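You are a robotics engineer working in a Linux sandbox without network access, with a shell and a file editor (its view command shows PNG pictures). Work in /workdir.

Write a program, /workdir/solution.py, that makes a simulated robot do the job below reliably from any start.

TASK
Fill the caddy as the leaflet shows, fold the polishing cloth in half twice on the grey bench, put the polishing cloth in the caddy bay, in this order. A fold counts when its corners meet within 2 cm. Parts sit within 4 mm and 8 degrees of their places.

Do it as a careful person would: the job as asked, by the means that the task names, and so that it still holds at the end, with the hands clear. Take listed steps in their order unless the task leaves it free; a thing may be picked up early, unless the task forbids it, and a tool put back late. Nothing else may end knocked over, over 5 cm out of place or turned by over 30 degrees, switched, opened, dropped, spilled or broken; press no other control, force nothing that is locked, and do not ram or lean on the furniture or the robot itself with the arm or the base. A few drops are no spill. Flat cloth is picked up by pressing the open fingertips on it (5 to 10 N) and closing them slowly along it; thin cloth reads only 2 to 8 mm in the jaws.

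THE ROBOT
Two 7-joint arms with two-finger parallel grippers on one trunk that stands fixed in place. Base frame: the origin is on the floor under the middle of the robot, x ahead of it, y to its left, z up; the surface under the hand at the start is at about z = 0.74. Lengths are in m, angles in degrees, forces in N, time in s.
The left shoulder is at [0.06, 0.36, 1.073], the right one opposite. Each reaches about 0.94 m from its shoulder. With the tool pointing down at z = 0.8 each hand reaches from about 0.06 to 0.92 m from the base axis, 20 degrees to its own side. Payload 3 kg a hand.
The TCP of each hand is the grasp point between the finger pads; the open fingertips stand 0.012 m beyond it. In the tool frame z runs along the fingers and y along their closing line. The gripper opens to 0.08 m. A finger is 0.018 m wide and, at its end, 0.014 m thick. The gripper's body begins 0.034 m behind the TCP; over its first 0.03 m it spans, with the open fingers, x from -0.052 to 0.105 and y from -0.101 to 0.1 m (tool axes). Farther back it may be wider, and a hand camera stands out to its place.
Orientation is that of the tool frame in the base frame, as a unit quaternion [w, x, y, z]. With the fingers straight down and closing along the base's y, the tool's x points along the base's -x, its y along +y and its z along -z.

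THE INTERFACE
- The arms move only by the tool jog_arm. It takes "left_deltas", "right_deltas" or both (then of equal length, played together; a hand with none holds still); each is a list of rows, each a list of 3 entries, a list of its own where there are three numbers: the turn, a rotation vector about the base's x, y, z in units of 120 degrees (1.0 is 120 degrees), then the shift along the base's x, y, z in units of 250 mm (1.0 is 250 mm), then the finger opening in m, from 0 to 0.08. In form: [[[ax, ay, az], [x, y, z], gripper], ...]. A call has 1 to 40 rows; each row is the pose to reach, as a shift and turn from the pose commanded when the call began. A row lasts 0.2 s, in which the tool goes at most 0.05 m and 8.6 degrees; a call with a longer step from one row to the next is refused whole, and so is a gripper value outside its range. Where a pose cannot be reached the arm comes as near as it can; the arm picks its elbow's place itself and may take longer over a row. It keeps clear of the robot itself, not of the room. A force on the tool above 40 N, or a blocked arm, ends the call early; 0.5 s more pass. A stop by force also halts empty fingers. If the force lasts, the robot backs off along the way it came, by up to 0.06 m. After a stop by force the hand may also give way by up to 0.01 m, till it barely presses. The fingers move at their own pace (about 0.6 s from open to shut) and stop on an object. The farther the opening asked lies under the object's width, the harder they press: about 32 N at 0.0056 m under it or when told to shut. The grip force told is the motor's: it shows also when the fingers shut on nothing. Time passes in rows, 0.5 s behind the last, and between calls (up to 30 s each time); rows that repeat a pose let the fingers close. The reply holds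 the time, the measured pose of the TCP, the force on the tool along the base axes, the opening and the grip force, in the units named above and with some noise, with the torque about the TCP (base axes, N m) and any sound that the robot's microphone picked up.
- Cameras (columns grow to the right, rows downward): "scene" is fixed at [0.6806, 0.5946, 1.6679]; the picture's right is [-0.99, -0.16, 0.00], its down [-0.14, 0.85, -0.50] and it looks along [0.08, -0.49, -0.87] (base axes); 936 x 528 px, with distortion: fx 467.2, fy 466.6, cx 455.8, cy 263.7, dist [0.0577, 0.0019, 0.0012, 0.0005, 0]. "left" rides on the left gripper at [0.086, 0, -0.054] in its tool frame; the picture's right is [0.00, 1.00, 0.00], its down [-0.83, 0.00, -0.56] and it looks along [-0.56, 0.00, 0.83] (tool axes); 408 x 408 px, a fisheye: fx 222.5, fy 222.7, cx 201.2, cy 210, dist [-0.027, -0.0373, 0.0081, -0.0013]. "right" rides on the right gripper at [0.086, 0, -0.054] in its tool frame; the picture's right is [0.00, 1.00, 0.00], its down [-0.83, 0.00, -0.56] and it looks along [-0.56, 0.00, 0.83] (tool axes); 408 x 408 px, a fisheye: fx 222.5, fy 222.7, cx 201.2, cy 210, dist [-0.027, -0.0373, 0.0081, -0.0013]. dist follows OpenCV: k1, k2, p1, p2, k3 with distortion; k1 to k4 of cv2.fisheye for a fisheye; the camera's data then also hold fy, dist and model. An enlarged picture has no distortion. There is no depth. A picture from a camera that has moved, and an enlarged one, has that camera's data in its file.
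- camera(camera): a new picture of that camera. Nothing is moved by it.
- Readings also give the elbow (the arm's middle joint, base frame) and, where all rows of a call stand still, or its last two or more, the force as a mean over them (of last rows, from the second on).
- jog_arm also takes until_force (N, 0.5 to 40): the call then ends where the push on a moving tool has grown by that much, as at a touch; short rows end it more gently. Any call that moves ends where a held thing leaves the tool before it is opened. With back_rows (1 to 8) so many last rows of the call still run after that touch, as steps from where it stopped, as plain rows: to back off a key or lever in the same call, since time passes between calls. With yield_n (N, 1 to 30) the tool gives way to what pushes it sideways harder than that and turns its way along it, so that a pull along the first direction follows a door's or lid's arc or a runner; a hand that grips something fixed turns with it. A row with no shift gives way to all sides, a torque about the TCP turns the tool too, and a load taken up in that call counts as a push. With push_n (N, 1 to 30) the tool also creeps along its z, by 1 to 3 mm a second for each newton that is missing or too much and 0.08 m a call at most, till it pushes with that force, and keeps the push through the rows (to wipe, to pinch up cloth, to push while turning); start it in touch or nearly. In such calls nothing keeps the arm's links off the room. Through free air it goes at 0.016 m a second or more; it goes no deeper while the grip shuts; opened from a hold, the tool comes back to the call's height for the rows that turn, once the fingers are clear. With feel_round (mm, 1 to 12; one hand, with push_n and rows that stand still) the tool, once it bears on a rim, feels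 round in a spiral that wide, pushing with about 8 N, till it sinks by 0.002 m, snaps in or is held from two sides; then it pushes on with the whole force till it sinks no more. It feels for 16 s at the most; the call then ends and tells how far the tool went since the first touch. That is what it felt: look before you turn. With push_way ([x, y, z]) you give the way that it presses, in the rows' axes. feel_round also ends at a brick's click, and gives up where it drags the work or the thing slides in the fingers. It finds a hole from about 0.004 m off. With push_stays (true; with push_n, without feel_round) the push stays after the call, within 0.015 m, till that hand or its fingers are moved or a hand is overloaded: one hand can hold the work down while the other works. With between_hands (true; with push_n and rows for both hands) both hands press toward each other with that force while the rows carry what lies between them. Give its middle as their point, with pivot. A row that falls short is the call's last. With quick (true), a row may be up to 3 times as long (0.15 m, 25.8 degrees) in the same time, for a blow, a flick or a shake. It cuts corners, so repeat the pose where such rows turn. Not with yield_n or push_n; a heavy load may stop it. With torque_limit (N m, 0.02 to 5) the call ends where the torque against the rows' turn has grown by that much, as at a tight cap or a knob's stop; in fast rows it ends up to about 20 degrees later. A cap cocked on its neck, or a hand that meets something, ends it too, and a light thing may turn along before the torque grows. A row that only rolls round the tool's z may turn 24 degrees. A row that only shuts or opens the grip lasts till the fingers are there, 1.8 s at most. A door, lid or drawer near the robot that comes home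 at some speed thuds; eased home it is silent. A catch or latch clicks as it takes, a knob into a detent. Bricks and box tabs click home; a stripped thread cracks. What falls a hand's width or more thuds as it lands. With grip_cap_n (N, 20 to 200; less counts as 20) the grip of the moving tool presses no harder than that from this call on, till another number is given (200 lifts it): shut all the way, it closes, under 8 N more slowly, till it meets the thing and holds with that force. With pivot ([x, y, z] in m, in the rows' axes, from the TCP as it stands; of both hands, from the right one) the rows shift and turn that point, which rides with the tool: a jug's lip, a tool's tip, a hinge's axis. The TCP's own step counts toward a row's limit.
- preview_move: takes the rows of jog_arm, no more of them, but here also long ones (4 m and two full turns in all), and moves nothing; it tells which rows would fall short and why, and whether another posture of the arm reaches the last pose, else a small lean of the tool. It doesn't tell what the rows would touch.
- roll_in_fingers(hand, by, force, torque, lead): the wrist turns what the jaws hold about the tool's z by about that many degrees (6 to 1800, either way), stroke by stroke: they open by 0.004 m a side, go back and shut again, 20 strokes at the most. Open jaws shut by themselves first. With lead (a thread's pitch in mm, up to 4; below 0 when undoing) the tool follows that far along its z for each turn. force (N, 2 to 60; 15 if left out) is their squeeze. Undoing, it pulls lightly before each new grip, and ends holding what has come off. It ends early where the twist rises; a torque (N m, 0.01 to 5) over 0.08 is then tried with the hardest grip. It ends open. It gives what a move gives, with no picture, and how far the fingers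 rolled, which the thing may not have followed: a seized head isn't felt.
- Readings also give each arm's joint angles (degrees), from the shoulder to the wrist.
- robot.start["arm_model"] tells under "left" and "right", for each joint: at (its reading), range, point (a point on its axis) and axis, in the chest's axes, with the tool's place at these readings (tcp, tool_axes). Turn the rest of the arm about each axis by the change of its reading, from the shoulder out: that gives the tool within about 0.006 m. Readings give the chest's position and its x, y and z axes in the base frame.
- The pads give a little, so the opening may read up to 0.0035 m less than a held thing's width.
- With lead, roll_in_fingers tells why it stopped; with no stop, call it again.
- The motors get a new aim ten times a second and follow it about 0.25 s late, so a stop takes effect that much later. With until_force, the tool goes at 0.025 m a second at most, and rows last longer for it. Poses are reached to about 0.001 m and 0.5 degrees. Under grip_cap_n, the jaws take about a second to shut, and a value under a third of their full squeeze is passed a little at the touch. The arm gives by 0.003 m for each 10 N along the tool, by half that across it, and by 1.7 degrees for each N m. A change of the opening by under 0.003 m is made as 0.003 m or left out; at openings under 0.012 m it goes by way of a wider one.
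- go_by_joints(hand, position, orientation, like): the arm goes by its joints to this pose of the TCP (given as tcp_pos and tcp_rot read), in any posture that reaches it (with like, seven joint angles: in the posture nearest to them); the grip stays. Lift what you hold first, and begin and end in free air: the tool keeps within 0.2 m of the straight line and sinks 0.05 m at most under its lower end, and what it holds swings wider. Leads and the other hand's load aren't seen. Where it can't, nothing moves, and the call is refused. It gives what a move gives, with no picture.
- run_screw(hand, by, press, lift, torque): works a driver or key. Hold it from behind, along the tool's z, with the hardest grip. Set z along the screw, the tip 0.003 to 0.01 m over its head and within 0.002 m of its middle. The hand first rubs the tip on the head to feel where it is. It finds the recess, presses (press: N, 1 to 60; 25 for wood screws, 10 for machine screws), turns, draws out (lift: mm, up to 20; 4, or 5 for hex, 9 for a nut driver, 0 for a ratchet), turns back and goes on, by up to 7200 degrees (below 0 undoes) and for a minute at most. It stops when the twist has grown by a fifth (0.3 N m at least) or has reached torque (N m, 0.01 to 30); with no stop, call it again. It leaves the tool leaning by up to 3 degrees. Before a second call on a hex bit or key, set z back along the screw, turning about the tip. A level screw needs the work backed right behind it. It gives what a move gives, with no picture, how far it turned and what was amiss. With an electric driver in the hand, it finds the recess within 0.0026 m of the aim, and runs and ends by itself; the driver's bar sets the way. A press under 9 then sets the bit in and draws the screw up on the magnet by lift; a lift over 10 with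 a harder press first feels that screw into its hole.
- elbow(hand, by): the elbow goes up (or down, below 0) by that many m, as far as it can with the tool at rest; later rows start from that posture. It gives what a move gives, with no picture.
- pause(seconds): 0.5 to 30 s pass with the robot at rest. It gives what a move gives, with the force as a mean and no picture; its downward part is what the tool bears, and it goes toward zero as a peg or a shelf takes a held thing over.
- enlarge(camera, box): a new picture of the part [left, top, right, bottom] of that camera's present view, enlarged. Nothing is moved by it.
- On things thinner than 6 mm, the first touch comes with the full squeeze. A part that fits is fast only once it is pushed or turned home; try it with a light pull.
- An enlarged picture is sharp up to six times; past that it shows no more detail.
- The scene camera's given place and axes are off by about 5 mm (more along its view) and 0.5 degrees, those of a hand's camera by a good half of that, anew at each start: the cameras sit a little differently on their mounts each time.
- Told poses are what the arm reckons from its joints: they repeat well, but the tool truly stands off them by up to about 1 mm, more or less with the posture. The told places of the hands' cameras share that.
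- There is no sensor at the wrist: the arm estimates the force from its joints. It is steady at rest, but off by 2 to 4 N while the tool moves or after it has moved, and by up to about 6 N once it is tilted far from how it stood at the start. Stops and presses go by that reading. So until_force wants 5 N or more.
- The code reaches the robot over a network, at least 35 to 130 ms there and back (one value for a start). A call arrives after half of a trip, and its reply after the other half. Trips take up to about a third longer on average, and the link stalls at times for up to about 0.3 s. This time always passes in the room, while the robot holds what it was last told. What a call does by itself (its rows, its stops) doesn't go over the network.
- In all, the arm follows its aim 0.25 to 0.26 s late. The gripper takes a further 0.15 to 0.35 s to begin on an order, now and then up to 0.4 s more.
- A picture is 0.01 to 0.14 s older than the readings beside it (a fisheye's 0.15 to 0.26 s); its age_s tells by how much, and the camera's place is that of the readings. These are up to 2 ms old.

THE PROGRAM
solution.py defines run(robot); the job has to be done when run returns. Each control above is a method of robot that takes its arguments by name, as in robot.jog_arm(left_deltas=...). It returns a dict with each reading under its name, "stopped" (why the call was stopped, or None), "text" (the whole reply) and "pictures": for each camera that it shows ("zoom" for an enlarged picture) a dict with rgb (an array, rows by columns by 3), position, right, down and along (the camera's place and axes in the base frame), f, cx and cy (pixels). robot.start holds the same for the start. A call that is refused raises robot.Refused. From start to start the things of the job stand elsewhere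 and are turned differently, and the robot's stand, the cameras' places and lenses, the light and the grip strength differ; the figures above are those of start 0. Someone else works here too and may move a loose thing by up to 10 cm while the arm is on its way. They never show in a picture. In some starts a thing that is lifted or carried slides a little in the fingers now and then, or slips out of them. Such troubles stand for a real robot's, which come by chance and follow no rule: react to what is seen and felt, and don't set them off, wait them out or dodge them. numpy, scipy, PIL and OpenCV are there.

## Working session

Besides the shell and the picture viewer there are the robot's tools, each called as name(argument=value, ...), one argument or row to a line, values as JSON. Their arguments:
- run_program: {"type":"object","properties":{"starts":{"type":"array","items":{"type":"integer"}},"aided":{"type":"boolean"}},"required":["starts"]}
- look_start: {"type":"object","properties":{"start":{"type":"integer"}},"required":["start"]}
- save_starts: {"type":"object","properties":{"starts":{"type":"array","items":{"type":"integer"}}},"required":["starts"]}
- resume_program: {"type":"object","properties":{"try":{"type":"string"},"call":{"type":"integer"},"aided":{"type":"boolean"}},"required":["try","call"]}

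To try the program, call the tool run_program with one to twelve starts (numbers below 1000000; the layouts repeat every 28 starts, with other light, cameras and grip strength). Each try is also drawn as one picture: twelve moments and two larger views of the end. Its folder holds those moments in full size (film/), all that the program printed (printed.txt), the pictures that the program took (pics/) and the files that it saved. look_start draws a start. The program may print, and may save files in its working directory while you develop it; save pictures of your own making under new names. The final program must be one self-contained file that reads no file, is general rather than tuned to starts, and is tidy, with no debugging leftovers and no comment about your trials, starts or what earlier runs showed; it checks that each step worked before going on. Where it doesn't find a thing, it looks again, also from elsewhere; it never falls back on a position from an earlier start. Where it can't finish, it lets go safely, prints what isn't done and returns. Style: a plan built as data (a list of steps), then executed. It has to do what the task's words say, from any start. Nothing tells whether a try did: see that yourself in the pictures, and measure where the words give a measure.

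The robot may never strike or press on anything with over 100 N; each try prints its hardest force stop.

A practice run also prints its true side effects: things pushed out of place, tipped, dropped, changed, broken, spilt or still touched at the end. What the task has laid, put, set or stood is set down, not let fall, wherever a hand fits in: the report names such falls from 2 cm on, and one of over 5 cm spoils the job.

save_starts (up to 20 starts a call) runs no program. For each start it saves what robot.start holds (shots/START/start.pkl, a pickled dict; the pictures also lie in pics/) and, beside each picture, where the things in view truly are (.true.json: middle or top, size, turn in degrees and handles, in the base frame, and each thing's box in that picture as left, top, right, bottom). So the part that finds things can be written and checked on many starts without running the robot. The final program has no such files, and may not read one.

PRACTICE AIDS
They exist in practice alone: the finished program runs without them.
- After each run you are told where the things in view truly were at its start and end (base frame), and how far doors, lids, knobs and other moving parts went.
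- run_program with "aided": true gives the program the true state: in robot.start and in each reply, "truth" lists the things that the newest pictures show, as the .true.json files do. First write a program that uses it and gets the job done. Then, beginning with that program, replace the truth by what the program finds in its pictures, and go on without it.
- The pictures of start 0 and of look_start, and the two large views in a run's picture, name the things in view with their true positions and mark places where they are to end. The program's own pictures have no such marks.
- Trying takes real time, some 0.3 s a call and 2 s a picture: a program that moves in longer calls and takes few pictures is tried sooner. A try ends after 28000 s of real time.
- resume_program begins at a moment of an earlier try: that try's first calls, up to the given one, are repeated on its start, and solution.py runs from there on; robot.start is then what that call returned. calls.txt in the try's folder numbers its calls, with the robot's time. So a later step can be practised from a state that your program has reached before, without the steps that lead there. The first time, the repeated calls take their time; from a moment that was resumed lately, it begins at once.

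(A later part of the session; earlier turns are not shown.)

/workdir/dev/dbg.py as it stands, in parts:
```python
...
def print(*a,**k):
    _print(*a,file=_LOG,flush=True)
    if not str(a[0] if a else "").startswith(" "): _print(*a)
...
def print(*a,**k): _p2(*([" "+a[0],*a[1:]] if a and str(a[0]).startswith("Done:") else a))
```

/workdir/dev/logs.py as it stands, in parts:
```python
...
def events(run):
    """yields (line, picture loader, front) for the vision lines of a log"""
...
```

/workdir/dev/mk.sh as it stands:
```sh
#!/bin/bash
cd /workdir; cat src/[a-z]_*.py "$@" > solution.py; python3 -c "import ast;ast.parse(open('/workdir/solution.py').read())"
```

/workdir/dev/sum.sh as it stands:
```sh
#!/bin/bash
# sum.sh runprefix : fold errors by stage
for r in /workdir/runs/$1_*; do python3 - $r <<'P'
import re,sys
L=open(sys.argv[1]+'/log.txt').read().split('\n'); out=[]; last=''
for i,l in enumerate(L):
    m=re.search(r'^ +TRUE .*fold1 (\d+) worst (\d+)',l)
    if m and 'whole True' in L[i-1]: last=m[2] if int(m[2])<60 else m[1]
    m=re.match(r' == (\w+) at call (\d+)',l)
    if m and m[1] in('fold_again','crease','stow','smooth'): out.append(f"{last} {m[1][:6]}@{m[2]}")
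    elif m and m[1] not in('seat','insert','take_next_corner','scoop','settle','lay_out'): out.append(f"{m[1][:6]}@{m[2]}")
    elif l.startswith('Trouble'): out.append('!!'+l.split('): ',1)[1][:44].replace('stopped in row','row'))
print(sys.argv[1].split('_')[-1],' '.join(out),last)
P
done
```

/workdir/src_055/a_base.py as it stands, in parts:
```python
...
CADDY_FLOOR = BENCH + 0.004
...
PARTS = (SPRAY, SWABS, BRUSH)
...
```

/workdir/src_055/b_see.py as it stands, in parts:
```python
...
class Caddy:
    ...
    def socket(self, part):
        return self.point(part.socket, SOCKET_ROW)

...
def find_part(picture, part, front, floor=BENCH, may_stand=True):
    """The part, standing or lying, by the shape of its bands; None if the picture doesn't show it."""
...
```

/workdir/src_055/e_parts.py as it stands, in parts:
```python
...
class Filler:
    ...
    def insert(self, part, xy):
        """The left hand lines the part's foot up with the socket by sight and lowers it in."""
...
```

View /workdir/runs/056_start219/film.png

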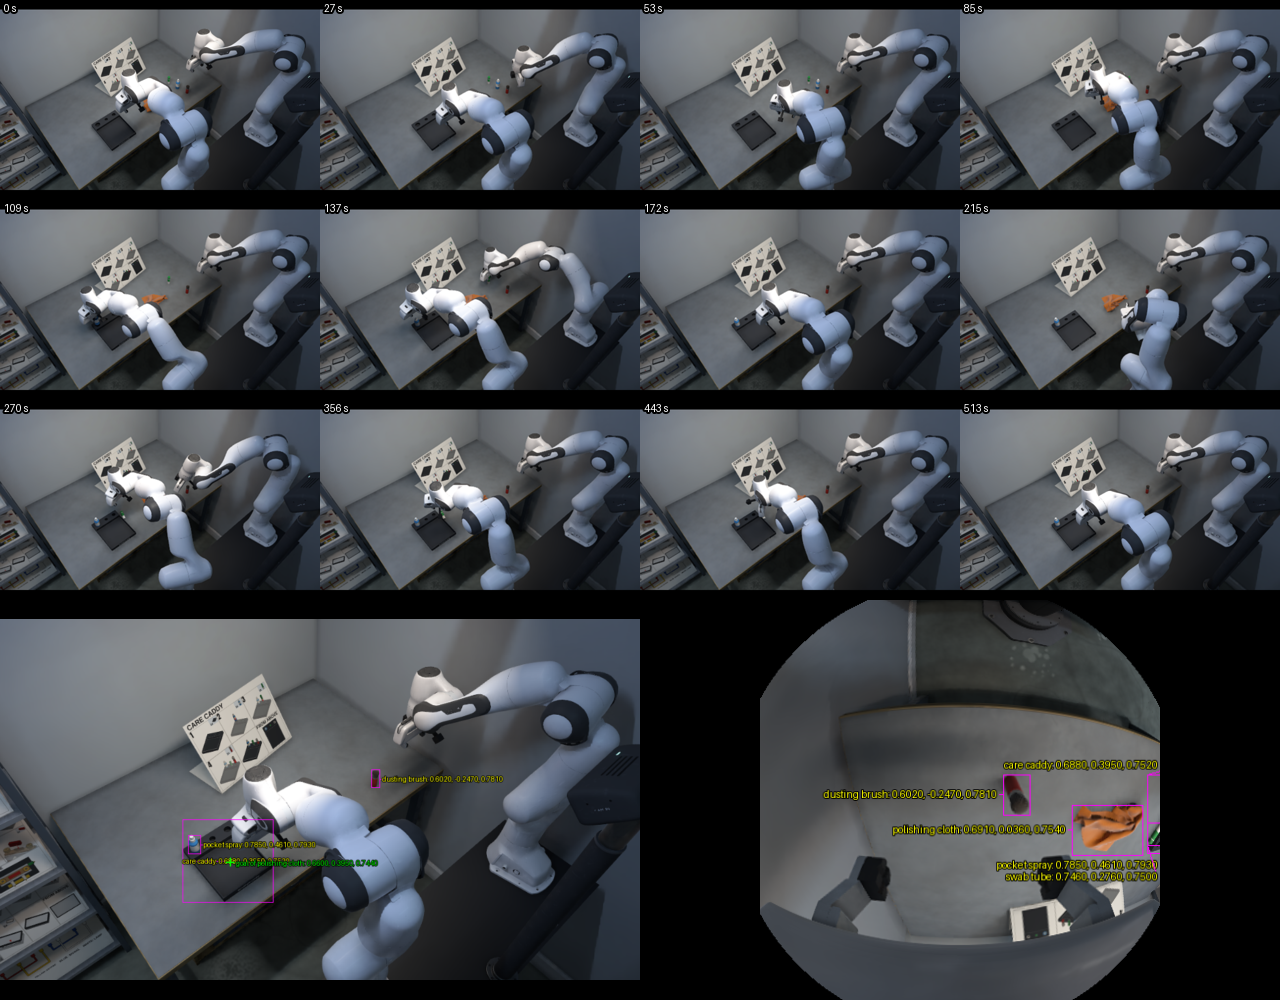

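```bash
cd /workdir; dev/sum.sh 056 | sed 's/relay@[0-9]* //g'; grep -c "leant\|blocked" runs/056*/log.txt; awk '/== seat.*swab/{p=1} p' runs/056_start219/log.txt | cut -c1-260 | head -110
```

```text
start196 spread@150 peel@152 draw_i@152 peel@163 square@192 fold_o@203 6 fold_a@223 10 crease@264 10 stow@271 13 smooth@311 9
start197 spread@146 peel@148 draw_i@148 peel@157 square@186 fold_o@197 8 fold_a@217 8 crease@257 8 stow@264 7 smooth@314 7
start211 draw_c@147 spread@175 peel@177 draw_i@177 peel@189 square@219 fold_o@233 11 fold_a@253 11 crease@293 11 stow@300 11 smooth@353 10
start214 spread@149 peel@151 draw_i@151 peel@162 square@191 fold_o@202 8 fold_a@222 8 crease@263 8 stow@270 10 smooth@311 7
start216 spread@146 peel@148 square@178 fold_o@189 5 fold_a@209 7 crease@249 7 stow@256 7 smooth@296 7
start217 !!row 3 (right hand): the held thin !!row 3 (right hand): the held thin !!row 3 (left hand): the held thing spread@175 peel@177 square@207 fold_o@218 7 fold_a@238 9 crease@277 9 stow@284 9 smooth@325 9
start218 spread@145 peel@148 square@177 fold_o@188 8 fold_a@209 8 crease@250 8 stow@257 6 smooth@296 7
start219 !!row 4 (left hand): the held thing stand_@109 !!row 7 (left hand): the held thing stand_@153 !!the fingers met something above the swab tub stand_@170 !!the fingers met something above the swab tub stand_@186 !!the fingers met something above the swab tub stand_@203 !!the fingers met something above the swab tub stand_@219 !!the fingers met something above the swab tub stand_@236 !!the fingers met something above the swab tub stand_@253 !!the fingers met something above the swab tub stand_@270 !!the fingers met something above the swab tub 
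start220 !!row 9 (left hand): the held thing stand_@105 spread@192 peel@194 draw_i@194 peel@205 square@235 fold_o@246 5 fold_a@266 11 crease@306 11 stow@313 20 smooth@354 14
start221 !!row 10 (left hand): the held thin stand_@105 !!row 6 (left hand): the held thing stand_@141 spread@226 peel@229 square@258 fold_o@269 9 fold_a@289 13 crease@329 13 stow@336 15 smooth@376 12
start222 spread@148 peel@151 square@181 fold_o@192 8 fold_a@212 9 crease@252 9 stow@259 10 smooth@299 10
start223 spread@158 peel@161 square@190 fold_o@201 7 fold_a@221 11 crease@261 11 stow@268 15 smooth@309 10
runs/056_start196/log.txt:0
runs/056_start197/log.txt:0
runs/056_start211/log.txt:0
runs/056_start214/log.txt:0
runs/056_start216/log.txt:0
runs/056_start217/log.txt:0
runs/056_start218/log.txt:0
runs/056_start219/log.txt:0
runs/056_start220/log.txt:0
runs/056_start221/log.txt:0
runs/056_start222/log.txt:0
runs/056_start223/log.txt:0
 == seat at call 79 real 167 swab tube
  #80 t=129.4 real=169 n=10  r [0.7352, -0.1963, 0.9446] F[0.8, 1.0, 0.4] w0.0798 ey-0.32 
  #81 camera {'camera': 'right'}
   > find_part swab tube  -> {'foot': '[0.7773, -0.2103, 0.74]', 'axis': '[0.0, 0.0, 1.0]'} TRUE [0.775, -0.208, 0.776] tilt 0 z [0.74, 0.812]
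   > find_part dusting brush  -> {'foot': '[0.6026, -0.2498, 0.74]', 'axis': '[0.0, 0.0, 1.0]'} TRUE [0.602, -0.247, 0.781] tilt 0 z [0.74, 0.823]
  #82 t=132.6 real=174 n=9  r [0.7773, -0.2106, 0.8814] F[0.4, 1.1, 0.3] w0.0566 ey-0.33 
  #83 camera {'camera': 'right'}
   > find_part swab tube  -> {'foot': '[0.7766, -0.2097, 0.74]', 'axis': '[0.0, 0.0, 1.0]'} TRUE [0.775, -0.208, 0.776] tilt 0 z [0.74, 0.812]
  #84 t=133.9 real=177 n=2  r [0.7768, -0.21, 0.8316] F[1.0, 1.7, -0.1] w0.0566 ey-0.33 
  #85 t=135.8 real=178 n=6 {'until_force': 8} r [0.7769, -0.2099, 0.8065] F[0.5, 1.1, 0.7] w0.0566 ey-0.33 
  #86 t=137.2 real=179 n=1 {'grip_cap_n': 40} r [0.777, -0.2098, 0.8064] F[0.5, 1.0, 0.7] w0.0201 ey-0.33 
  #87 t=138.7 real=182 n=3  r [0.777, -0.2104, 0.922] F[0.5, 0.8, 0.7] w0.0201 ey-0.33 
  #88 t=141.9 real=186 n=13  r [0.5619, -0.0002, 0.8316] F[0.9, 1.0, -0.3] w0.0201 ey-0.27 
  #89 t=144.0 real=189 n=9 {'until_force': 6} r [0.5627, -0.0, 0.8062] F[0.7, 1.1, 0.6] w0.0201 ey-0.27 stopped in row 8 (right hand): the force on the tool changed by as much as was asked; the commanded pose now l
  #90 t=145.3 real=190 n=1  r [0.5627, -0.0, 0.8062] F[0.5, 1.0, 0.8] w0.0433 ey-0.27 
  #91 t=146.3 real=191 n=2  r [0.5618, -0.0003, 0.8742] F[0.7, 0.6, -0.2] w0.0433 ey-0.28 
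  #92 t=148.9 real=194 n=10  r [0.5193, -0.3302, 0.9998] F[0.5, 0.7, -0.6] w0.0802 ey-0.35 
  #93 t=150.8 real=195 n=6  l [0.652, 0.2468, 0.9386] F[-1.5, 0.6, -0.9] w0.054 ey0.34 
  #94 t=153.2 real=197 n=9  l [0.5442, 0.0377, 0.945] F[-0.7, 1.3, -0.2] w0.054 ey0.30 
  #95 camera {'camera': 'left'}
   > find_part swab tube  -> {'foot': '[0.5598, -0.0011, 0.74]', 'axis': '[0.0, 0.0, 1.0]'} TRUE [0.56, 0.0, 0.776] tilt 0 z [0.74, 0.812]
   > find_part dusting brush  -> {'foot': '[0.6013, -0.2506, 0.74]', 'axis': '[0.0, 0.0, 1.0]'} TRUE [0.602, -0.247, 0.781] tilt 0 z [0.74, 0.823]
 == insert at call 95 real 199 swab tube
  #96 t=155.4 real=201 n=5  l [0.5855, 0.2166, 1.0017] F[-0.7, -2.3, -0.5] w0.054 ey0.34 
  #97 t=157.7 real=203 n=8  l [0.6276, 0.3953, 1.0588] F[-0.6, -1.1, 0.8] w0.054 ey0.37 
  #98 camera {'camera': 'left'}
   > find_caddy   -> {'centre': '[0.6877, 0.3956]', 'yaw': '-90.5000'} TRUE [0.688, 0.395, 0.752] -90.0
  #99 t=162.2 real=209 n=15  l [0.5587, -0.0013, 0.8811] F[-1.1, 0.3, -0.1] w0.057 ey0.27 
  #100 camera {'camera': 'left'}
   > find_part swab tube  -> {'foot': '[0.5605, -0.0009, 0.74]', 'axis': '[0.0, 0.0, 1.0]'} TRUE [0.56, 0.0, 0.776] tilt 0 z [0.74, 0.812]
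  #101 t=163.5 real=212 n=2  l [0.5595, -0.0017, 0.8319] F[-0.5, 0.1, 1.5] w0.057 ey0.26 
  #102 t=165.4 real=214 n=6 {'until_force': 8} l [0.5595, -0.0014, 0.806] F[-1.0, -0.7, 1.8] w0.057 ey0.25 
  #103 t=166.6 real=215 n=1 {'grip_cap_n': 40} l [0.5595, -0.0016, 0.8061] F[-0.9, -0.6, 1.7] w0.0205 ey0.25 
  #104 t=167.9 real=217 n=3  l [0.559, -0.001, 0.9214] F[-1.0, -1.0, -1.3] w0.0205 ey0.27 
  #105 t=169.3 real=219 n=16  l [0.6276, 0.1154, 0.9216] F[-1.7, -0.7, 0.0] w0.0 ey0.30 stopped in row 4 (left hand): the held thing left the tool; the commanded pose is now the measured one heard: thud
Trouble (stand the swab tube in its socket): stopped in row 4 (left hand): the held thing left the tool; the commanded pose is now the measured one
  #106 t=171.6 real=221 n=8  l [0.5197, 0.3298, 0.9999] F[0.0, -1.0, -0.3] w0.0798 ey0.35 
 == seat at call 106 real 221 swab tube
  #107 t=173.3 real=223 n=5  l [0.5313, 0.1832, 0.9718] F[-1.7, 1.8, 0.8] w0.0798 ey0.33 
  #108 t=175.5 real=225 n=8  l [0.5428, 0.037, 0.9441] F[-0.4, 0.9, 0.1] w0.0798 ey0.30 
  #109 camera {'camera': 'left'}
   > find_part swab tube  -> {'foot': '[0.5955, 0.0627, 0.7505]', 'axis': '[-0.4067, -0.9135, 0.0]'} TRUE [0.581, 0.029, 0.75] tilt 89 z [0.735, 0.766]
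   > find_part dusting brush  -> {'foot': '[0.6011, -0.2502, 0.74]', 'axis': '[0.0, 0.0, 1.0]'} TRUE [0.602, -0.247, 0.781] tilt 0 z [0.74, 0.823]
 == stand_up at call 109 real 227 swab tube
  #110 t=178.9 real=229 n=9  l [0.5743, 0.0151, 0.9109] F[-2.0, 0.9, 0.9] w0.0798 ey0.27 
  #111 camera {'camera': 'left'}
   > find_part swab tube  -> {'foot': '[0.5955, 0.0615, 0.7505]', 'axis': '[-0.4067, -0.9135, 0.0]'} TRUE [0.581, 0.029, 0.75] tilt 89 z [0.735, 0.766]
  #112 t=181.2 real=232 n=6  l [0.5764, 0.0156, 0.9107] F[-0.7, -0.1, -0.8] w0.0798 ey0.26 
  #113 t=183.6 real=235 n=9  l [0.5783, 0.0162, 0.9109] F[-1.5, -0.5, -0.3] w0.0798 ey0.25 
  #114 camera {'camera': 'left'}
   > find_part swab tube  -> {'foot': '[0.5956, 0.0619, 0.7505]', 'axis': '[-0.4067, -0.9135, 0.0]'} TRUE [0.581, 0.029, 0.75] tilt 89 z [0.735, 0.766]
   > find_part swab tube  -> {'foot': '[0.5956, 0.0619, 0.7505]', 'axis': '[-0.4067, -0.9135, 0.0]'} TRUE [0.581, 0.029, 0.75] tilt 89 z [0.735, 0.766]
  #115 t=185.9 real=238 n=5  l [0.5784, 0.018, 0.8929] F[-1.3, -0.2, 0.3] w0.0448 ey0.24 
  #116 t=188.6 real=240 n=10  l [0.5771, 0.0204, 0.7893] F[-0.7, 0.0, 0.7] w0.0448 ey0.20 
  #117 t=190.8 real=242 n=8 {'until_force': 8} l [0.5775, 0.021, 0.7543] F[-0.5, -0.6, 0.7] w0.0448 ey0.19 
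  #118 t=192.5 real=245 n=1 {'grip_cap_n': 40} l [0.5775, 0.0211, 0.7542] F[-0.4, -0.6, 0.6] w0.0186 ey0.19 
  #119 t=194.0 real=246 n=4  l [0.577, 0.0212, 0.9002] F[-0.3, -0.2, -0.5] w0.0186 ey0.23 
  #120 t=196.2 real=249 n=8  l [0.5631, 0.0161, 0.9151] F[-0.9, -0.1, -0.8] w0.0186 ey0.25 
  #121 t=198.4 real=252 n=8  l [0.5488, 0.01, 0.9303] F[0.5, -0.1, -1.1] w0.0186 ey0.27 
  #122 t=200.7 real=255 n=8  l [0.5357, 0.0055, 0.9454] F[-0.3, -0.5, -0.3] w0.0186 ey0.28 
  #123 t=203.5 real=259 n=11  l [0.5217, -0.0001, 0.9604] F[-0.9, -1.0, -0.2] w0.0186 ey0.29 
  #124 joints left [10.0, 30.0, 25.0, 140.0, -132.0, 35.0, -52.0] -> [69.3, 23.7, -25.5, 142.1, -163.6, 71.5, 5.2] [0.5187, 0.0015, 0.9045] 
  #125 t=209.6 real=268 n=4  l [0.5188, 0.0018, 0.8098] F[1.6, 4.2, -0.7] w0.0186 ey0.13 
  #126 t=211.4 real=271 n=10 {'until_force': 6} l [0.5188, 0.002, 0.7913] F[1.4, 3.5, -0.9] w0.0186 ey0.12 stopped in row 6 (left hand): the force on the tool changed by as much as was asked; the commanded pose now li
  #127 t=213.1 real=273 n=1  l [0.5188, 0.002, 0.7913] F[0.8, 3.9, -0.7] w0.0695 ey0.12 
  #128 t=215.5 real=275 n=8  l [0.4803, 0.0247, 0.9316] F[1.2, 3.6, -2.9] w0.0695 ey0.23 
  #129 joints left [38.0, 20.0, 0.0, 110.0, 0.0, 50.0, -142.0] -> [33.8, 13.7, 4.3, 117.9, -1.4, 48.2, -140.9] [0.5217, -0.0001, 0.9605] 
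  #130 t=222.4 real=281 n=8  l [0.5137, 0.0195, 0.9525] F[-0.3, -1.8, 0.3] w0.0695 ey0.28 
  #131 t=225.2 real=284 n=11  l [0.506, 0.0389, 0.9445] F[-0.8, -1.5, 1.3] w0.0695 ey0.29 
  #132 camera {'camera': 'left'}
   > find_part swab tube  -> {'foot': '[0.523, 0.0, 0.74]', 'axis': '[0.0, 0.0, 1.0]'} TRUE [0.523, 0.001, 0.776] tilt 0 z [0.74, 0.812]
   > find_part dusting brush  -> {'foot': '[0.6012, -0.2495, 0.74]', 'axis': '[0.0, 0.0, 1.0]'} TRUE [0.602, -0.247, 0.781] tilt 0 z [0.74, 0.823]
 == insert at call 132 real 285 swab tube
  #133 t=227.7 real=287 n=6  l [0.5674, 0.2179, 1.0008] F[-1.7, -0.8, 0.2] w0.0695 ey0.34 
  #134 t=230.2 real=290 n=9  l [0.629, 0.3961, 1.0588] F[-1.0, -0.6, -0.2] w0.0695 ey0.36 
  #135 camera {'camera': 'left'}
   > find_caddy   -> {'centre': '[0.6869, 0.3948]', 'yaw': '-90.0000'} TRUE [0.688, 0.395, 0.752] -90.0
  #136 t=234.6 real=295 n=15  l [0.5227, -0.0, 0.8803] F[-0.7, -0.4, -0.3] w0.0566 ey0.24 
  #137 camera {'camera': 'left'}
   > find_part swab tube  -> {'foot': '[0.5237, -0.0, 0.74]', 'axis': '[0.0, 0.0, 1.0]'} TRUE [0.523, 0.001, 0.776] tilt 0 z [0.74, 0.812]
  #138 t=236.0 real=297 n=2  l [0.5234, -0.0002, 0.832] F[-1.3, -0.4, 1.4] w0.0566 ey0.22 
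  #139 t=237.8 real=299 n=6 {'until_force': 8} l [0.5236, 0.0, 0.8054] F[-0.8, -0.2, 2.4] w0.0566 ey0.21 
  #140 t=239.5 real=301 n=1 {'grip_cap_n': 40} l [0.5235, 0.0, 0.8054] F[-0.8, -0.2, 2.5] w0.0201 ey0.21 
  #141 t=240.8 real=303 n=3  l [0.5228, 0.0001, 0.9199] F[-1.3, 0.6, -0.9] w0.0201 ey0.25 
  #142 t=242.7 real=307 n=16  l [0.6618, 0.2061, 0.9198] F[-1.1, -0.8, 0.6] w0.0 ey0.29 stopped in row 7 (left hand): the held thing left the tool; the commanded pose is now the measured one heard: thud
Trouble (stand the swab tube in its socket): stopped in row 7 (left hand): the held thing left the tool; the commanded pose is now the measured one
  #143 t=244.7 real=309 n=7  l [0.5196, 0.3301, 0.9996] F[0.4, -0.7, -0.7] w0.0798 ey0.37 
 == seat at call 143 real 309 swab tube
  #144 t=246.6 real=311 n=6  l [0.5133, 0.1839, 0.9719] F[-1.7, 2.2, 0.1] w0.0798 ey0.34 
  #145 t=249.0 real=313 n=9  l [0.5066, 0.0385, 0.9449] F[-0.4, 0.4, -1.5] w0.0798 ey0.29 
  #146 camera {'camera': 'left'}
   > find_part dusting brush  -> {'foot': '[0.6018, -0.2501, 0.74]', 'axis': '[0.0, 0.0, 1.0]'} TRUE [0.602, -0.247, 0.781] tilt 0 z [0.74, 0.823]
  #147 t=251.3 real=316 n=6  l [0.513, 0.1848, 0.9718] F[-0.4, -1.4, 0.2] w0.0798 ey0.34 
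  #148 t=253.3 real=318 n=7  l [0.5198, 0.3305, 1.0002] F[0.1, -1.7, 0.1] w0.0798 ey0.38 
  #149 t=256.1 real=321 n=11  r [0.6109, -0.18, 0.9865] F[0.2, 1.0, 0.4] w0.0802 ey-0.33 
  #150 camera {'camera': 'right'}
   > find_part dusting brush  -> {'foot': '[0.6028, -0.249, 0.74]', 'axis': '[0.0, 0.0, 1.0]'} TRUE [0.602, -0.247, 0.781] tilt 0 z [0.74, 0.823]
  #151 t=258.4 real=325 n=6  r [0.5743, -0.1315, 0.9869] F[0.4, 0.3, 0.1] w0.0802 ey-0.32 
  #152 t=260.8 real=328 n=9  r [0.5379, -0.084, 0.9865] F[0.7, 0.8, 0.8] w0.0802 ey-0.32 
  #153 camera {'camera': 'right'}
   > find_part swab tube  -> {'foot': '[0.7208, 0.2999, 0.7505]', 'axis': '[0.9135, -0.4067, 0.0]'} TRUE [0.746, 0.275, 0.75] tilt 89 z [0.736, 0.765]
   > find_part dusting brush  -> {'foot': '[0.6043, -0.2488, 0.74]', 'axis': '[0.0, 0.0, 1.0]'} TRUE [0.602, -0.247, 0.781] tilt 0 z [0.74, 0.823]
 == stand_up at call 153 real 330 swab tube
  #154 t=263.3 real=332 n=5  l [0.6433, 0.3037, 0.9559] F[-2.0, -1.4, 0.9] w0.0798 ey0.32 
  #155 t=265.5 real=334 n=8  l [0.7668, 0.2773, 0.911] F[-2.0, 0.0, -0.3] w0.0798 ey0.31 
  #156 camera {'camera': 'left'}
   > find_part swab tube  -> {'foot': '[0.7111, 0.2854, 0.7505]', 'axis': '[0.9511, -0.309, 0.0]'} TRUE [0.746, 0.275, 0.75] tilt 89 z [0.736, 0.765]
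  #157 t=267.7 real=337 n=6  l [0.7633, 0.274, 0.9109] F[-0.7, -1.4, 0.9] w0.0798 ey0.29 
  #158 t=270.1 real=339 n=9  l [0.7606, 0.2715, 0.9107] F[-0.8, 0.1, 0.5] w0.0798 ey0.27 
  #159 camera {'camera': 'left'}
```

```bash
cd /workdir; python3 - <<'E'
import re,glob
for r in sorted(glob.glob('runs/04[6-9]*/log.txt')+glob.glob('runs/05*/log.txt')):
    L=open(r).read().split('\n')
    for i,l in enumerate(L):
        m=re.match(r'Trouble \(stand the (.*) in its.*held thing',l)
        if m:
            at=re.search(r'n=(\d+) .*?([lr]) (\[.*?\]) .*row (\d+)',L[i-1])
            nxt=next((x for x in L[i:] if f'find_part {m[1]}' in x),'')
            cad=next((x for x in L[:i][::-1] if 'find_caddy' in x),'')
            print(r.split('/')[1],m[1][:5],at and f"{at[2]} row {at[4]}/{at[1]} {at[3]}",'->',nxt.split('TRUE')[-1],'| caddy',cad.split('TRUE')[-1])
E
```

```text
047_start1 swab  l row 3/3 [0.7835, 0.3593, 0.92] ->  [0.8, 0.376, 0.774] tilt 89 z [0.761, 0.787] | caddy  [0.809, 0.265, 0.752] 20.0
050_start1 swab  l row 9/9 [0.8364, 0.1732, 0.8705] ->  [0.836, 0.172, 0.78] tilt 0 z [0.744, 0.816] | caddy  [0.809, 0.265, 0.752] 20.0
050_start1 swab  l row 4/13 [0.6623, 0.0454, 0.9209] ->  | caddy  [0.809, 0.265, 0.752] 20.0
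052_start13 pocke l row 3/3 [0.5145, -0.0297, 0.9211] ->  [0.456, -0.037, 0.756] tilt 90 z [0.735, 0.777] | caddy  [0.762, 0.316, 0.752] -174.0
052_start14 swab  r row 6/13 [0.4923, -0.0739, 0.9211] ->  [0.536, -0.116, 0.776] tilt 0 z [0.74, 0.812] | caddy  [0.676, 0.477, 0.752] 87.0
052_start3 pocke l row 3/3 [0.4116, -0.0312, 0.9211] ->  [0.415, -0.028, 0.789] tilt 0 z [0.74, 0.838] | caddy  [0.667, 0.325, 0.752] 168.0
052_start3 pocke l row 3/3 [0.4154, -0.028, 0.9202] ->  [0.418, -0.026, 0.789] tilt 0 z [0.74, 0.838] | caddy  [0.667, 0.325, 0.752] 168.0
054_start112 pocke l row 3/3 [0.6104, -0.0021, 0.9199] ->  [0.607, -0.004, 0.789] tilt 0 z [0.74, 0.838] | caddy  [0.742, 0.37, 0.752] -88.0
054_start119 swab  l row 10/16 [0.5971, 0.3124, 0.9205] ->  [0.566, 0.262, 0.776] tilt 0 z [0.74, 0.812] | caddy  [0.541, 0.385, 0.752] -89.0
054_start122 swab  l row 3/3 [0.5128, -0.0276, 0.9212] ->  [0.495, -0.007, 0.75] tilt 89 z [0.738, 0.762] | caddy  [0.641, 0.306, 0.752] -90.0
054_start122 swab  l row 1/15 [0.4903, 0.0156, 0.9219] ->  [0.474, -0.001, 0.776] tilt 0 z [0.74, 0.812] | caddy  [0.641, 0.306, 0.752] -90.0
054_start127 pocke r row 3/3 [0.7395, -0.2243, 0.9196] ->  [0.737, -0.219, 0.789] tilt 0 z [0.74, 0.838] | caddy  [0.854, 0.251, 0.752] -9.0
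054_start127 swab  l row 5/10 [0.8416, 0.3081, 0.9211] ->  [0.807, 0.261, 0.78] tilt 0 z [0.744, 0.816] | caddy  [0.854, 0.251, 0.752] -9.0
056_start217 pocke r row 3/3 [0.5897, -0.2759, 0.9207] ->  [0.588, -0.28, 0.789] tilt 0 z [0.74, 0.838] | caddy  [0.584, 0.366, 0.752] -90.0
056_start217 pocke r row 3/3 [0.5895, -0.2805, 0.9212] ->  [0.587, -0.281, 0.789] tilt 0 z [0.74, 0.838] | caddy  [0.584, 0.366, 0.752] -90.0
056_start217 pocke l row 3/3 [0.4597, -0.0312, 0.921] ->  [0.463, -0.029, 0.789] tilt 0 z [0.74, 0.838] | caddy  [0.584, 0.366, 0.752] -90.0
056_start219 swab  l row 4/16 [0.6276, 0.1154, 0.9216] ->  [0.581, 0.029, 0.75] tilt 89 z [0.735, 0.766] | caddy  [0.688, 0.395, 0.752] -90.0
056_start219 swab  l row 7/16 [0.6618, 0.2061, 0.9198] ->  [0.746, 0.275, 0.75] tilt 89 z [0.736, 0.765] | caddy  [0.688, 0.395, 0.752] -90.0
056_start220 swab  l row 9/16 [0.7163, 0.2731, 0.9213] ->  [0.674, 0.194, 0.75] tilt 89 z [0.736, 0.765] | caddy  [0.688, 0.395, 0.752] -90.0
056_start221 swab  l row 10/15 [0.7047, 0.3072, 0.9208] ->  [0.676, 0.205, 0.75] tilt 89 z [0.736, 0.764] | caddy  [0.636, 0.357, 0.752] -90.0
056_start221 swab  l row 6/15 [0.6045, 0.1793, 0.9209] ->  [0.547, 0.096, 0.75] tilt 89 z [0.738, 0.763] | caddy  [0.636, 0.357, 0.752] -90.0
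```

```bash
cd /workdir; cat dev/t8.py; cat dev/t6.py dev/pt.py; ls dev; sed -n '/== stand_up at call 153/,/== stand_up at call 170/p' runs/056_start219/log.txt | cut -c1-230 | sed -n 8,22p; ls runs/056_start219/pics | sed -n 20,60p | tr '\n' ' '
```

```text
_run=run
def run(robot):
    """parts, spread, then a deliberate mess (kind by the random light), then the rest"""
    rig=Rig(spy(robot)); plan=make_plan(rig); h=STATE["Handler"]; kind=int(robot.start["pictures"]["left"]["f"]*1000)%3
    execute(plan[:(5,6,7)[kind]],robot.Refused); print("KIND",kind)
    if kind==0:
        c=h.look(); h.pinch(c,{"right":Pose(at(c.centre+[0,-0.11],TOUCH),90,grip=0.044)}); h.put_down()
    left=execute(plan[4:6],robot.Refused); print("left",[s.task for s in left]); print(_truth()[1][-40:],"calls",SPY.n)
def run(robot):
    rig,plan,k=resume(robot,*POINTS)
    left=execute(plan[k[0]:k[1]],robot.Refused); print("left",[s.task for s in left]); rig.park(*HANDS); robot.camera(camera="scene"); print(_truth()[1][-40:],"calls",SPY.n)
POINTS=[("052_start14",286,(9,10)),("052_start4",560,(9,10)),("052_start22",300,(9,10)),("052_start13",328,(9,10))]
L.sh
cl.py
cl.sh
cs.sh
dbg.py
e1.py
e10.py
e11.py
e12.py
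e13.py
e14.py
e15.py
e16.py
e17.py
e18.py
e19.py
e2.py
e20.py
e21.py
e22.py
e23.py
e24.py
e25.py
e26.py
e27.py
e28.py
e29.py
e3.py
e30.py
e31.py
e32.py
e33.py
e34.py
e4.py
e5.py
e6.py
e7.py
e8.py
e9.py
ed.py
il.sh
kin.py
last.sh
lib.py
logs.py
mk.sh
orth.py
pics.py
pt.py
q.py
sheet.py
sum.sh
t1.py
t2.py
t3.py
t4.py
t5.py
t6.py
t7.py
t8.py
tab.py
tile.py
util.py
v1.py
v2.py
whole.sh
  #159 camera {'camera': 'left'}
   > find_part swab tube  -> {'foot': '[0.7101, 0.2869, 0.7505]', 'axis': '[0.9511, -0.309, 0.0]'} TRUE [0.746, 0.275, 0.75] tilt 89 z [0.736, 0.765]
   > find_part swab tube  -> {'foot': '[0.7095, 0.2867, 0.7525]', 'axis': '[0.9511, -0.309, 0.0]'} TRUE [0.746, 0.275, 0.75] tilt 89 z [0.736, 0.765]
  #160 t=272.8 real=344 n=7  l [0.7589, 0.2713, 0.9025] F[-0.8, -0.1, -0.1] w0.0448 ey0.29 
  #161 t=274.9 real=345 n=7  l [0.7565, 0.2719, 0.8937] F[-0.3, -0.7, 1.3] w0.0448 ey0.32 
  #162 t=276.9 real=347 n=7  l [0.7546, 0.2724, 0.8842] F[-1.3, 0.2, 0.1] w0.0448 ey0.34 
  #163 t=279.9 real=350 n=12  l [0.7525, 0.2728, 0.7905] F[-1.7, 0.0, 1.0] w0.0448 ey0.36 
  #164 t=281.7 real=353 n=8 {'until_force': 8} l [0.7527, 0.2728, 0.7765] F[-0.9, -0.8, 1.8] w0.0448 ey0.36 stopped in row 6 (left hand): the force on the tool changed by as much as was asked; the commanded pose now li
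Trouble (stand the swab tube in its socket): the fingers met something above the swab tube
  #165 t=283.0 real=354 n=3  l [0.7522, 0.2728, 0.874] F[-1.4, -1.4, -0.5] w0.0448 ey0.36 
  #166 t=285.4 real=357 n=9  l [0.6747, 0.2922, 0.9166] F[-0.3, -0.5, 0.5] w0.0798 ey0.35 | r [0.5321, -0.1655, 0.9909] F[0.0, 1.2, 2.4] w0.0802 ey-0.33 
  #167 t=287.9 real=360 n=9  l [0.5972, 0.3107, 0.9576] F[0.0, 0.4, -0.6] w0.0798 ey0.35 | r [0.5258, -0.2473, 0.995] F[0.6, 1.4, 0.2] w0.0802 ey-0.33 
  #168 t=290.5 real=363 n=10  l [0.5191, 0.3304, 0.9999] F[0.6, -0.9, -0.3] w0.0798 ey0.36 | r [0.5196, -0.3298, 1.0] F[0.6, 0.9, 0.6] w0.0802 ey-0.34 
 == seat at call 168 real 363 swab tube
  #169 t=293.1 real=365 n=10  l [0.6861, 0.3237, 0.9442] F[-1.5, 0.0, 0.8] w0.0798 ey0.35 
026_left.png 028_left.json 028_left.png 032_left.json 032_left.png 034_left.json 034_left.png 038_left.json 038_left.png 045_left.json 045_left.png 048_right.json 048_right.png 051_right.json 051_right.png 067_left.json 067_left.png 071_left.json 071_left.png 073_left.json 073_left.png 081_zoom.json 081_zoom.png 089_zoom.json 089_zoom.png 096_left.json 096_left.png 098_left.json 098_left.png 101_right.json 101_right.png 103_right.json 103_right.png 118_left.json 118_left.png 121_left.json 121_left.png 124_left.json 124_left.png 134_left.json 134_left.png 
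```

```bash
cd /workdir; cat dev/logs.py dev/pics.py; grep -n "stands_in\|camera {\|enlarge" runs/056_start216/log.txt | cut -c1-120 | sed -n 10,50p; head -30 runs/056_start216/calls.txt | cut -c1-200; ls runs/056_start216/pics/*.png | wc -l
```

```text
import sys,re,glob; sys.path.insert(0,'/workdir/dev')
from pics import *
def events(run):
    """yields (line, picture loader, front) for the vision lines of a log"""
    L=open(run+'/log.txt').read().split('\n'); pics=sorted((p for p in glob.glob(run+'/pics/*.png') if '/000_' not in p),key=lambda p:int(p.split('/')[-1].split('_')[0])); k=-1
    mount={h:np.zeros(6) for h in HANDS}; front=None; hand=None
    for i,l in enumerate(L):
        m=re.match(r"  #\d+ (camera|enlarge) \{'camera': '(\w+)'",l)
        if m: k+=1; hand=m[2]
        if '> fit_mount' in l: a,front=eval(l.split('->')[1]); mount[hand]=np.array(a)
        if l.startswith('   >') and hand in HANDS and k<len(pics):
            def get(f=pics[k],h=hand,mt=mount[hand]):
                return load(f,mt)
            yield l,get,front,pics[k],L[i+1]
import sys,json,glob,pickle; sys.path.insert(0,'/workdir')
from solution import *
from builtins import print
CAM=np.array([[0, 1, 0], [-0.827, 0, -0.562], [-0.562, 0, 0.827]])
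def load(f,mount=np.zeros(6),tool=None):
    f=f[:-4] if f.endswith('.png') else f
    d={k:(np.array(v) if isinstance(v,list) else v) for k,v in json.load(open(f+'.json')).items()}
    d['rgb']=cv2.imread(f+'.png')[:,:,::-1].copy()
    if tool is None: tool=np.array([d['right'],d['down'],d['along']]).T@CAM
    return Picture(d,tool,mount)
30:  #28 camera {'camera': 'left'}
33:  #31 camera {'camera': 'left'}
41:  #36 camera {'camera': 'left'}
44:  #38 camera {'camera': 'right'}
50:  #41 camera {'camera': 'right'}
63:  #53 camera {'camera': 'left'}
70:  #56 camera {'camera': 'left'}
73:  #58 camera {'camera': 'left'}
80:  #64 enlarge {'camera': 'left', 'box': [138, 142, 253, 257]}
89:  #71 camera {'camera': 'left'}
92:  #73 camera {'camera': 'left'}
93:   > stands_in pocket spray  -> np.True_ 
97:  #75 camera {'camera': 'right'}
101:  #77 camera {'camera': 'right'}
114:  #89 camera {'camera': 'left'}
121:  #93 camera {'camera': 'left'}
124:  #95 camera {'camera': 'left'}
131:  #101 enlarge {'camera': 'left', 'box': [139, 141, 254, 257]}
139:  #107 camera {'camera': 'left'}
142:  #109 camera {'camera': 'left'}
143:   > stands_in swab tube  -> np.True_ 
147:  #111 camera {'camera': 'right'}
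150:  #113 camera {'camera': 'right'}
163:  #125 camera {'camera': 'left'}
168:  #128 camera {'camera': 'left'}
171:  #130 camera {'camera': 'left'}
178:  #136 enlarge {'camera': 'left', 'box': [139, 153, 258, 273]}
188:  #144 camera {'camera': 'left'}
191:  #146 camera {'camera': 'left'}
192:   > stands_in dusting brush  -> np.True_ 
196:  #148 enlarge {'camera': 'right', 'box': [78, 26, 325, 273]}
205:  #152 camera {'camera': 'left'}
213:  #159 enlarge {'camera': 'right', 'box': [104, 28, 335, 259]}
217:  #161 camera {'camera': 'right'}
235:  #178 enlarge {'camera': 'right', 'box': [79, 27, 326, 273]}
240:  #180 camera {'camera': 'left'}
249:  #189 enlarge {'camera': 'right', 'box': [78, 27, 325, 274]}
255:  #191 enlarge {'camera': 'right', 'box': [78, 27, 325, 274]}
260:  #194 camera {'camera': 'left'}
275:  #209 enlarge {'camera': 'right', 'box': [78, 26, 325, 273]}
281:  #211 enlarge {'camera': 'right', 'box': [78, 26, 326, 273]}
1 1.4 s jog_arm
2 4.0 s jog_arm
3 4.2 s camera
4 6.2 s jog_arm
5 6.3 s camera
6 8.6 s jog_arm
7 8.7 s camera
8 11.0 s jog_arm
9 13.8 s jog_arm
10 13.9 s camera
11 16.0 s jog_arm
12 16.1 s camera
13 18.0 s jog_arm
14 20.4 s jog_arm
15 20.6 s camera
16 22.4 s go_by_joints
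17 24.6 s jog_arm
18 26.9 s jog_arm
19 29.3 s jog_arm
20 32.1 s jog_arm
21 32.3 s camera
22 34.5 s jog_arm
23 34.6 s camera
24 37.0 s jog_arm
25 39.9 s jog_arm
26 40.0 s camera
27 42.0 s jog_arm
28 42.2 s camera
29 44.0 s jog_arm
30 46.5 s jog_arm
71
```

```bash
cd /workdir; dev/mk.sh; cat > dev/s1.py <<'E'
import sys; sys.path.insert(0,'/workdir/dev')
from logs import *
for run in sorted(glob.glob('/workdir/runs/056_start21[468]'))+['/workdir/runs/056_start197']:
    cad=None; seated=[]
    for l,get,front,f,nxt in events(run):
        m=re.search(r"find_caddy.*'centre': '(.*?)', 'yaw': '(.*?)'",l)
        if m: cad=Caddy(np.array(eval(m[1])),float(m[2]))
        if 'stands_in' in l: seated.append(next(p for p in PARTS if p.name in l))
        if ('stands_in' in l or m) and seated:
            pic=get(); out=[]
            for p in seated:
                s=find_part(pic,p,front,CADDY_FLOOR)
                out.append(p.name[:5]+(' None' if s is None else f" {'up' if s.upright else 'LY'} {(1000*(s.foot[:2]-cad.socket(p))).round()}"))
            print(run[-3:],f[-12:],'near' if 'stands' in l else 'far',out)
E
cd /tmp; python3 /workdir/dev/s1.py
```

```text
214 098_left.png near ['pocke None']
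214 120_left.png far ['pocke None']
214 136_left.png far ['pocke None']
214 139_left.png near ['pocke None', 'swab  up [1. 1.]']
214 160_left.png far ['pocke None', 'swab  up [1. 1.]']
214 176_left.png far ['pocke None', 'swab  up [ 1. -0.]']
214 178_left.png near ['pocke None', 'swab  up [0. 0.]', 'dusti up [ 5. -2.]']
214 329_left.png far ['pocke None', 'swab  up [1. 0.]', 'dusti up [ 8. -4.]']
214 345_left.png far ['pocke None', 'swab  None', 'dusti None']
214 353_left.png far ['pocke None', 'swab  up [1. 1.]', 'dusti up [ 8. -3.]']
214 365_left.png far ['pocke None', 'swab  up [1. 0.]', 'dusti up [ 8. -4.]']
216 092_left.png near ['pocke None']
216 116_left.png far ['pocke None']
216 132_left.png far ['pocke None']
216 134_left.png near ['pocke None', 'swab  up [-1.  0.]']
216 156_left.png far ['pocke None', 'swab  up [-1.  0.]']
216 174_left.png far ['pocke None', 'swab  up [-0.  0.]']
216 177_left.png near ['pocke None', 'swab  up [-1.  1.]', 'dusti up [ 5. -1.]']
216 316_left.png far ['pocke None', 'swab  up [-0.  0.]', 'dusti up [ 8. -3.]']
216 331_left.png far ['pocke None', 'swab  None', 'dusti None']
216 338_left.png far ['pocke None', 'swab  up [-0.  0.]', 'dusti up [ 8. -3.]']
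216 351_left.png far ['pocke None', 'swab  up [-1. -0.]', 'dusti up [ 8. -3.]']
218 092_left.png near ['pocke None']
218 116_left.png far ['pocke None']
218 132_left.png far ['pocke None']
218 134_left.png near ['pocke None', 'swab  up [ 1. -2.]']
218 156_left.png far ['pocke None', 'swab  up [ 1. -0.]']
218 172_left.png far ['pocke None', 'swab  up [1. 0.]']
218 174_left.png near ['pocke None', 'swab  up [ 0. -1.]', 'dusti up [ 6. -2.]']
218 316_left.png far ['pocke None', 'swab  up [0. 0.]', 'dusti up [4. 3.]']
218 329_left.png far ['pocke up [-4. -1.]', 'swab  up [-2. -2.]', 'dusti None']
218 337_left.png far ['pocke None', 'swab  up [1. 0.]', 'dusti up [6. 2.]']
218 349_left.png far ['pocke None', 'swab  up [1. 0.]', 'dusti up [5. 2.]']
197 091_left.png near ['pocke None']
197 113_left.png far ['pocke None']
197 132_left.png far ['pocke None']
197 134_left.png near ['pocke None', 'swab  up [ 1. -0.]']
197 156_left.png far ['pocke None', 'swab  up [1. 1.]']
197 173_left.png far ['pocke None', 'swab  up [1. 1.]']
197 175_left.png near ['pocke None', 'swab  up [ 1. -1.]', 'dusti up [ 7. -1.]']
197 325_left.png far ['pocke None', 'swab  up [1. 1.]', 'dusti up [5. 3.]']
197 341_left.png far ['pocke None', 'swab  up [1. 1.]', 'dusti up [5. 3.]']
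197 345_left.png far ['pocke None', 'swab  up [1. 1.]', 'dusti up [4. 3.]']
197 350_left.png far ['pocke None', 'swab  up [1. 1.]', 'dusti up [7. 3.]']
197 356_left.png far ['pocke None', 'swab  up [1. 1.]', 'dusti up [6. 4.]']
197 369_left.png far ['pocke None', 'swab  up [1. 1.]', 'dusti up [5. 3.]']
```

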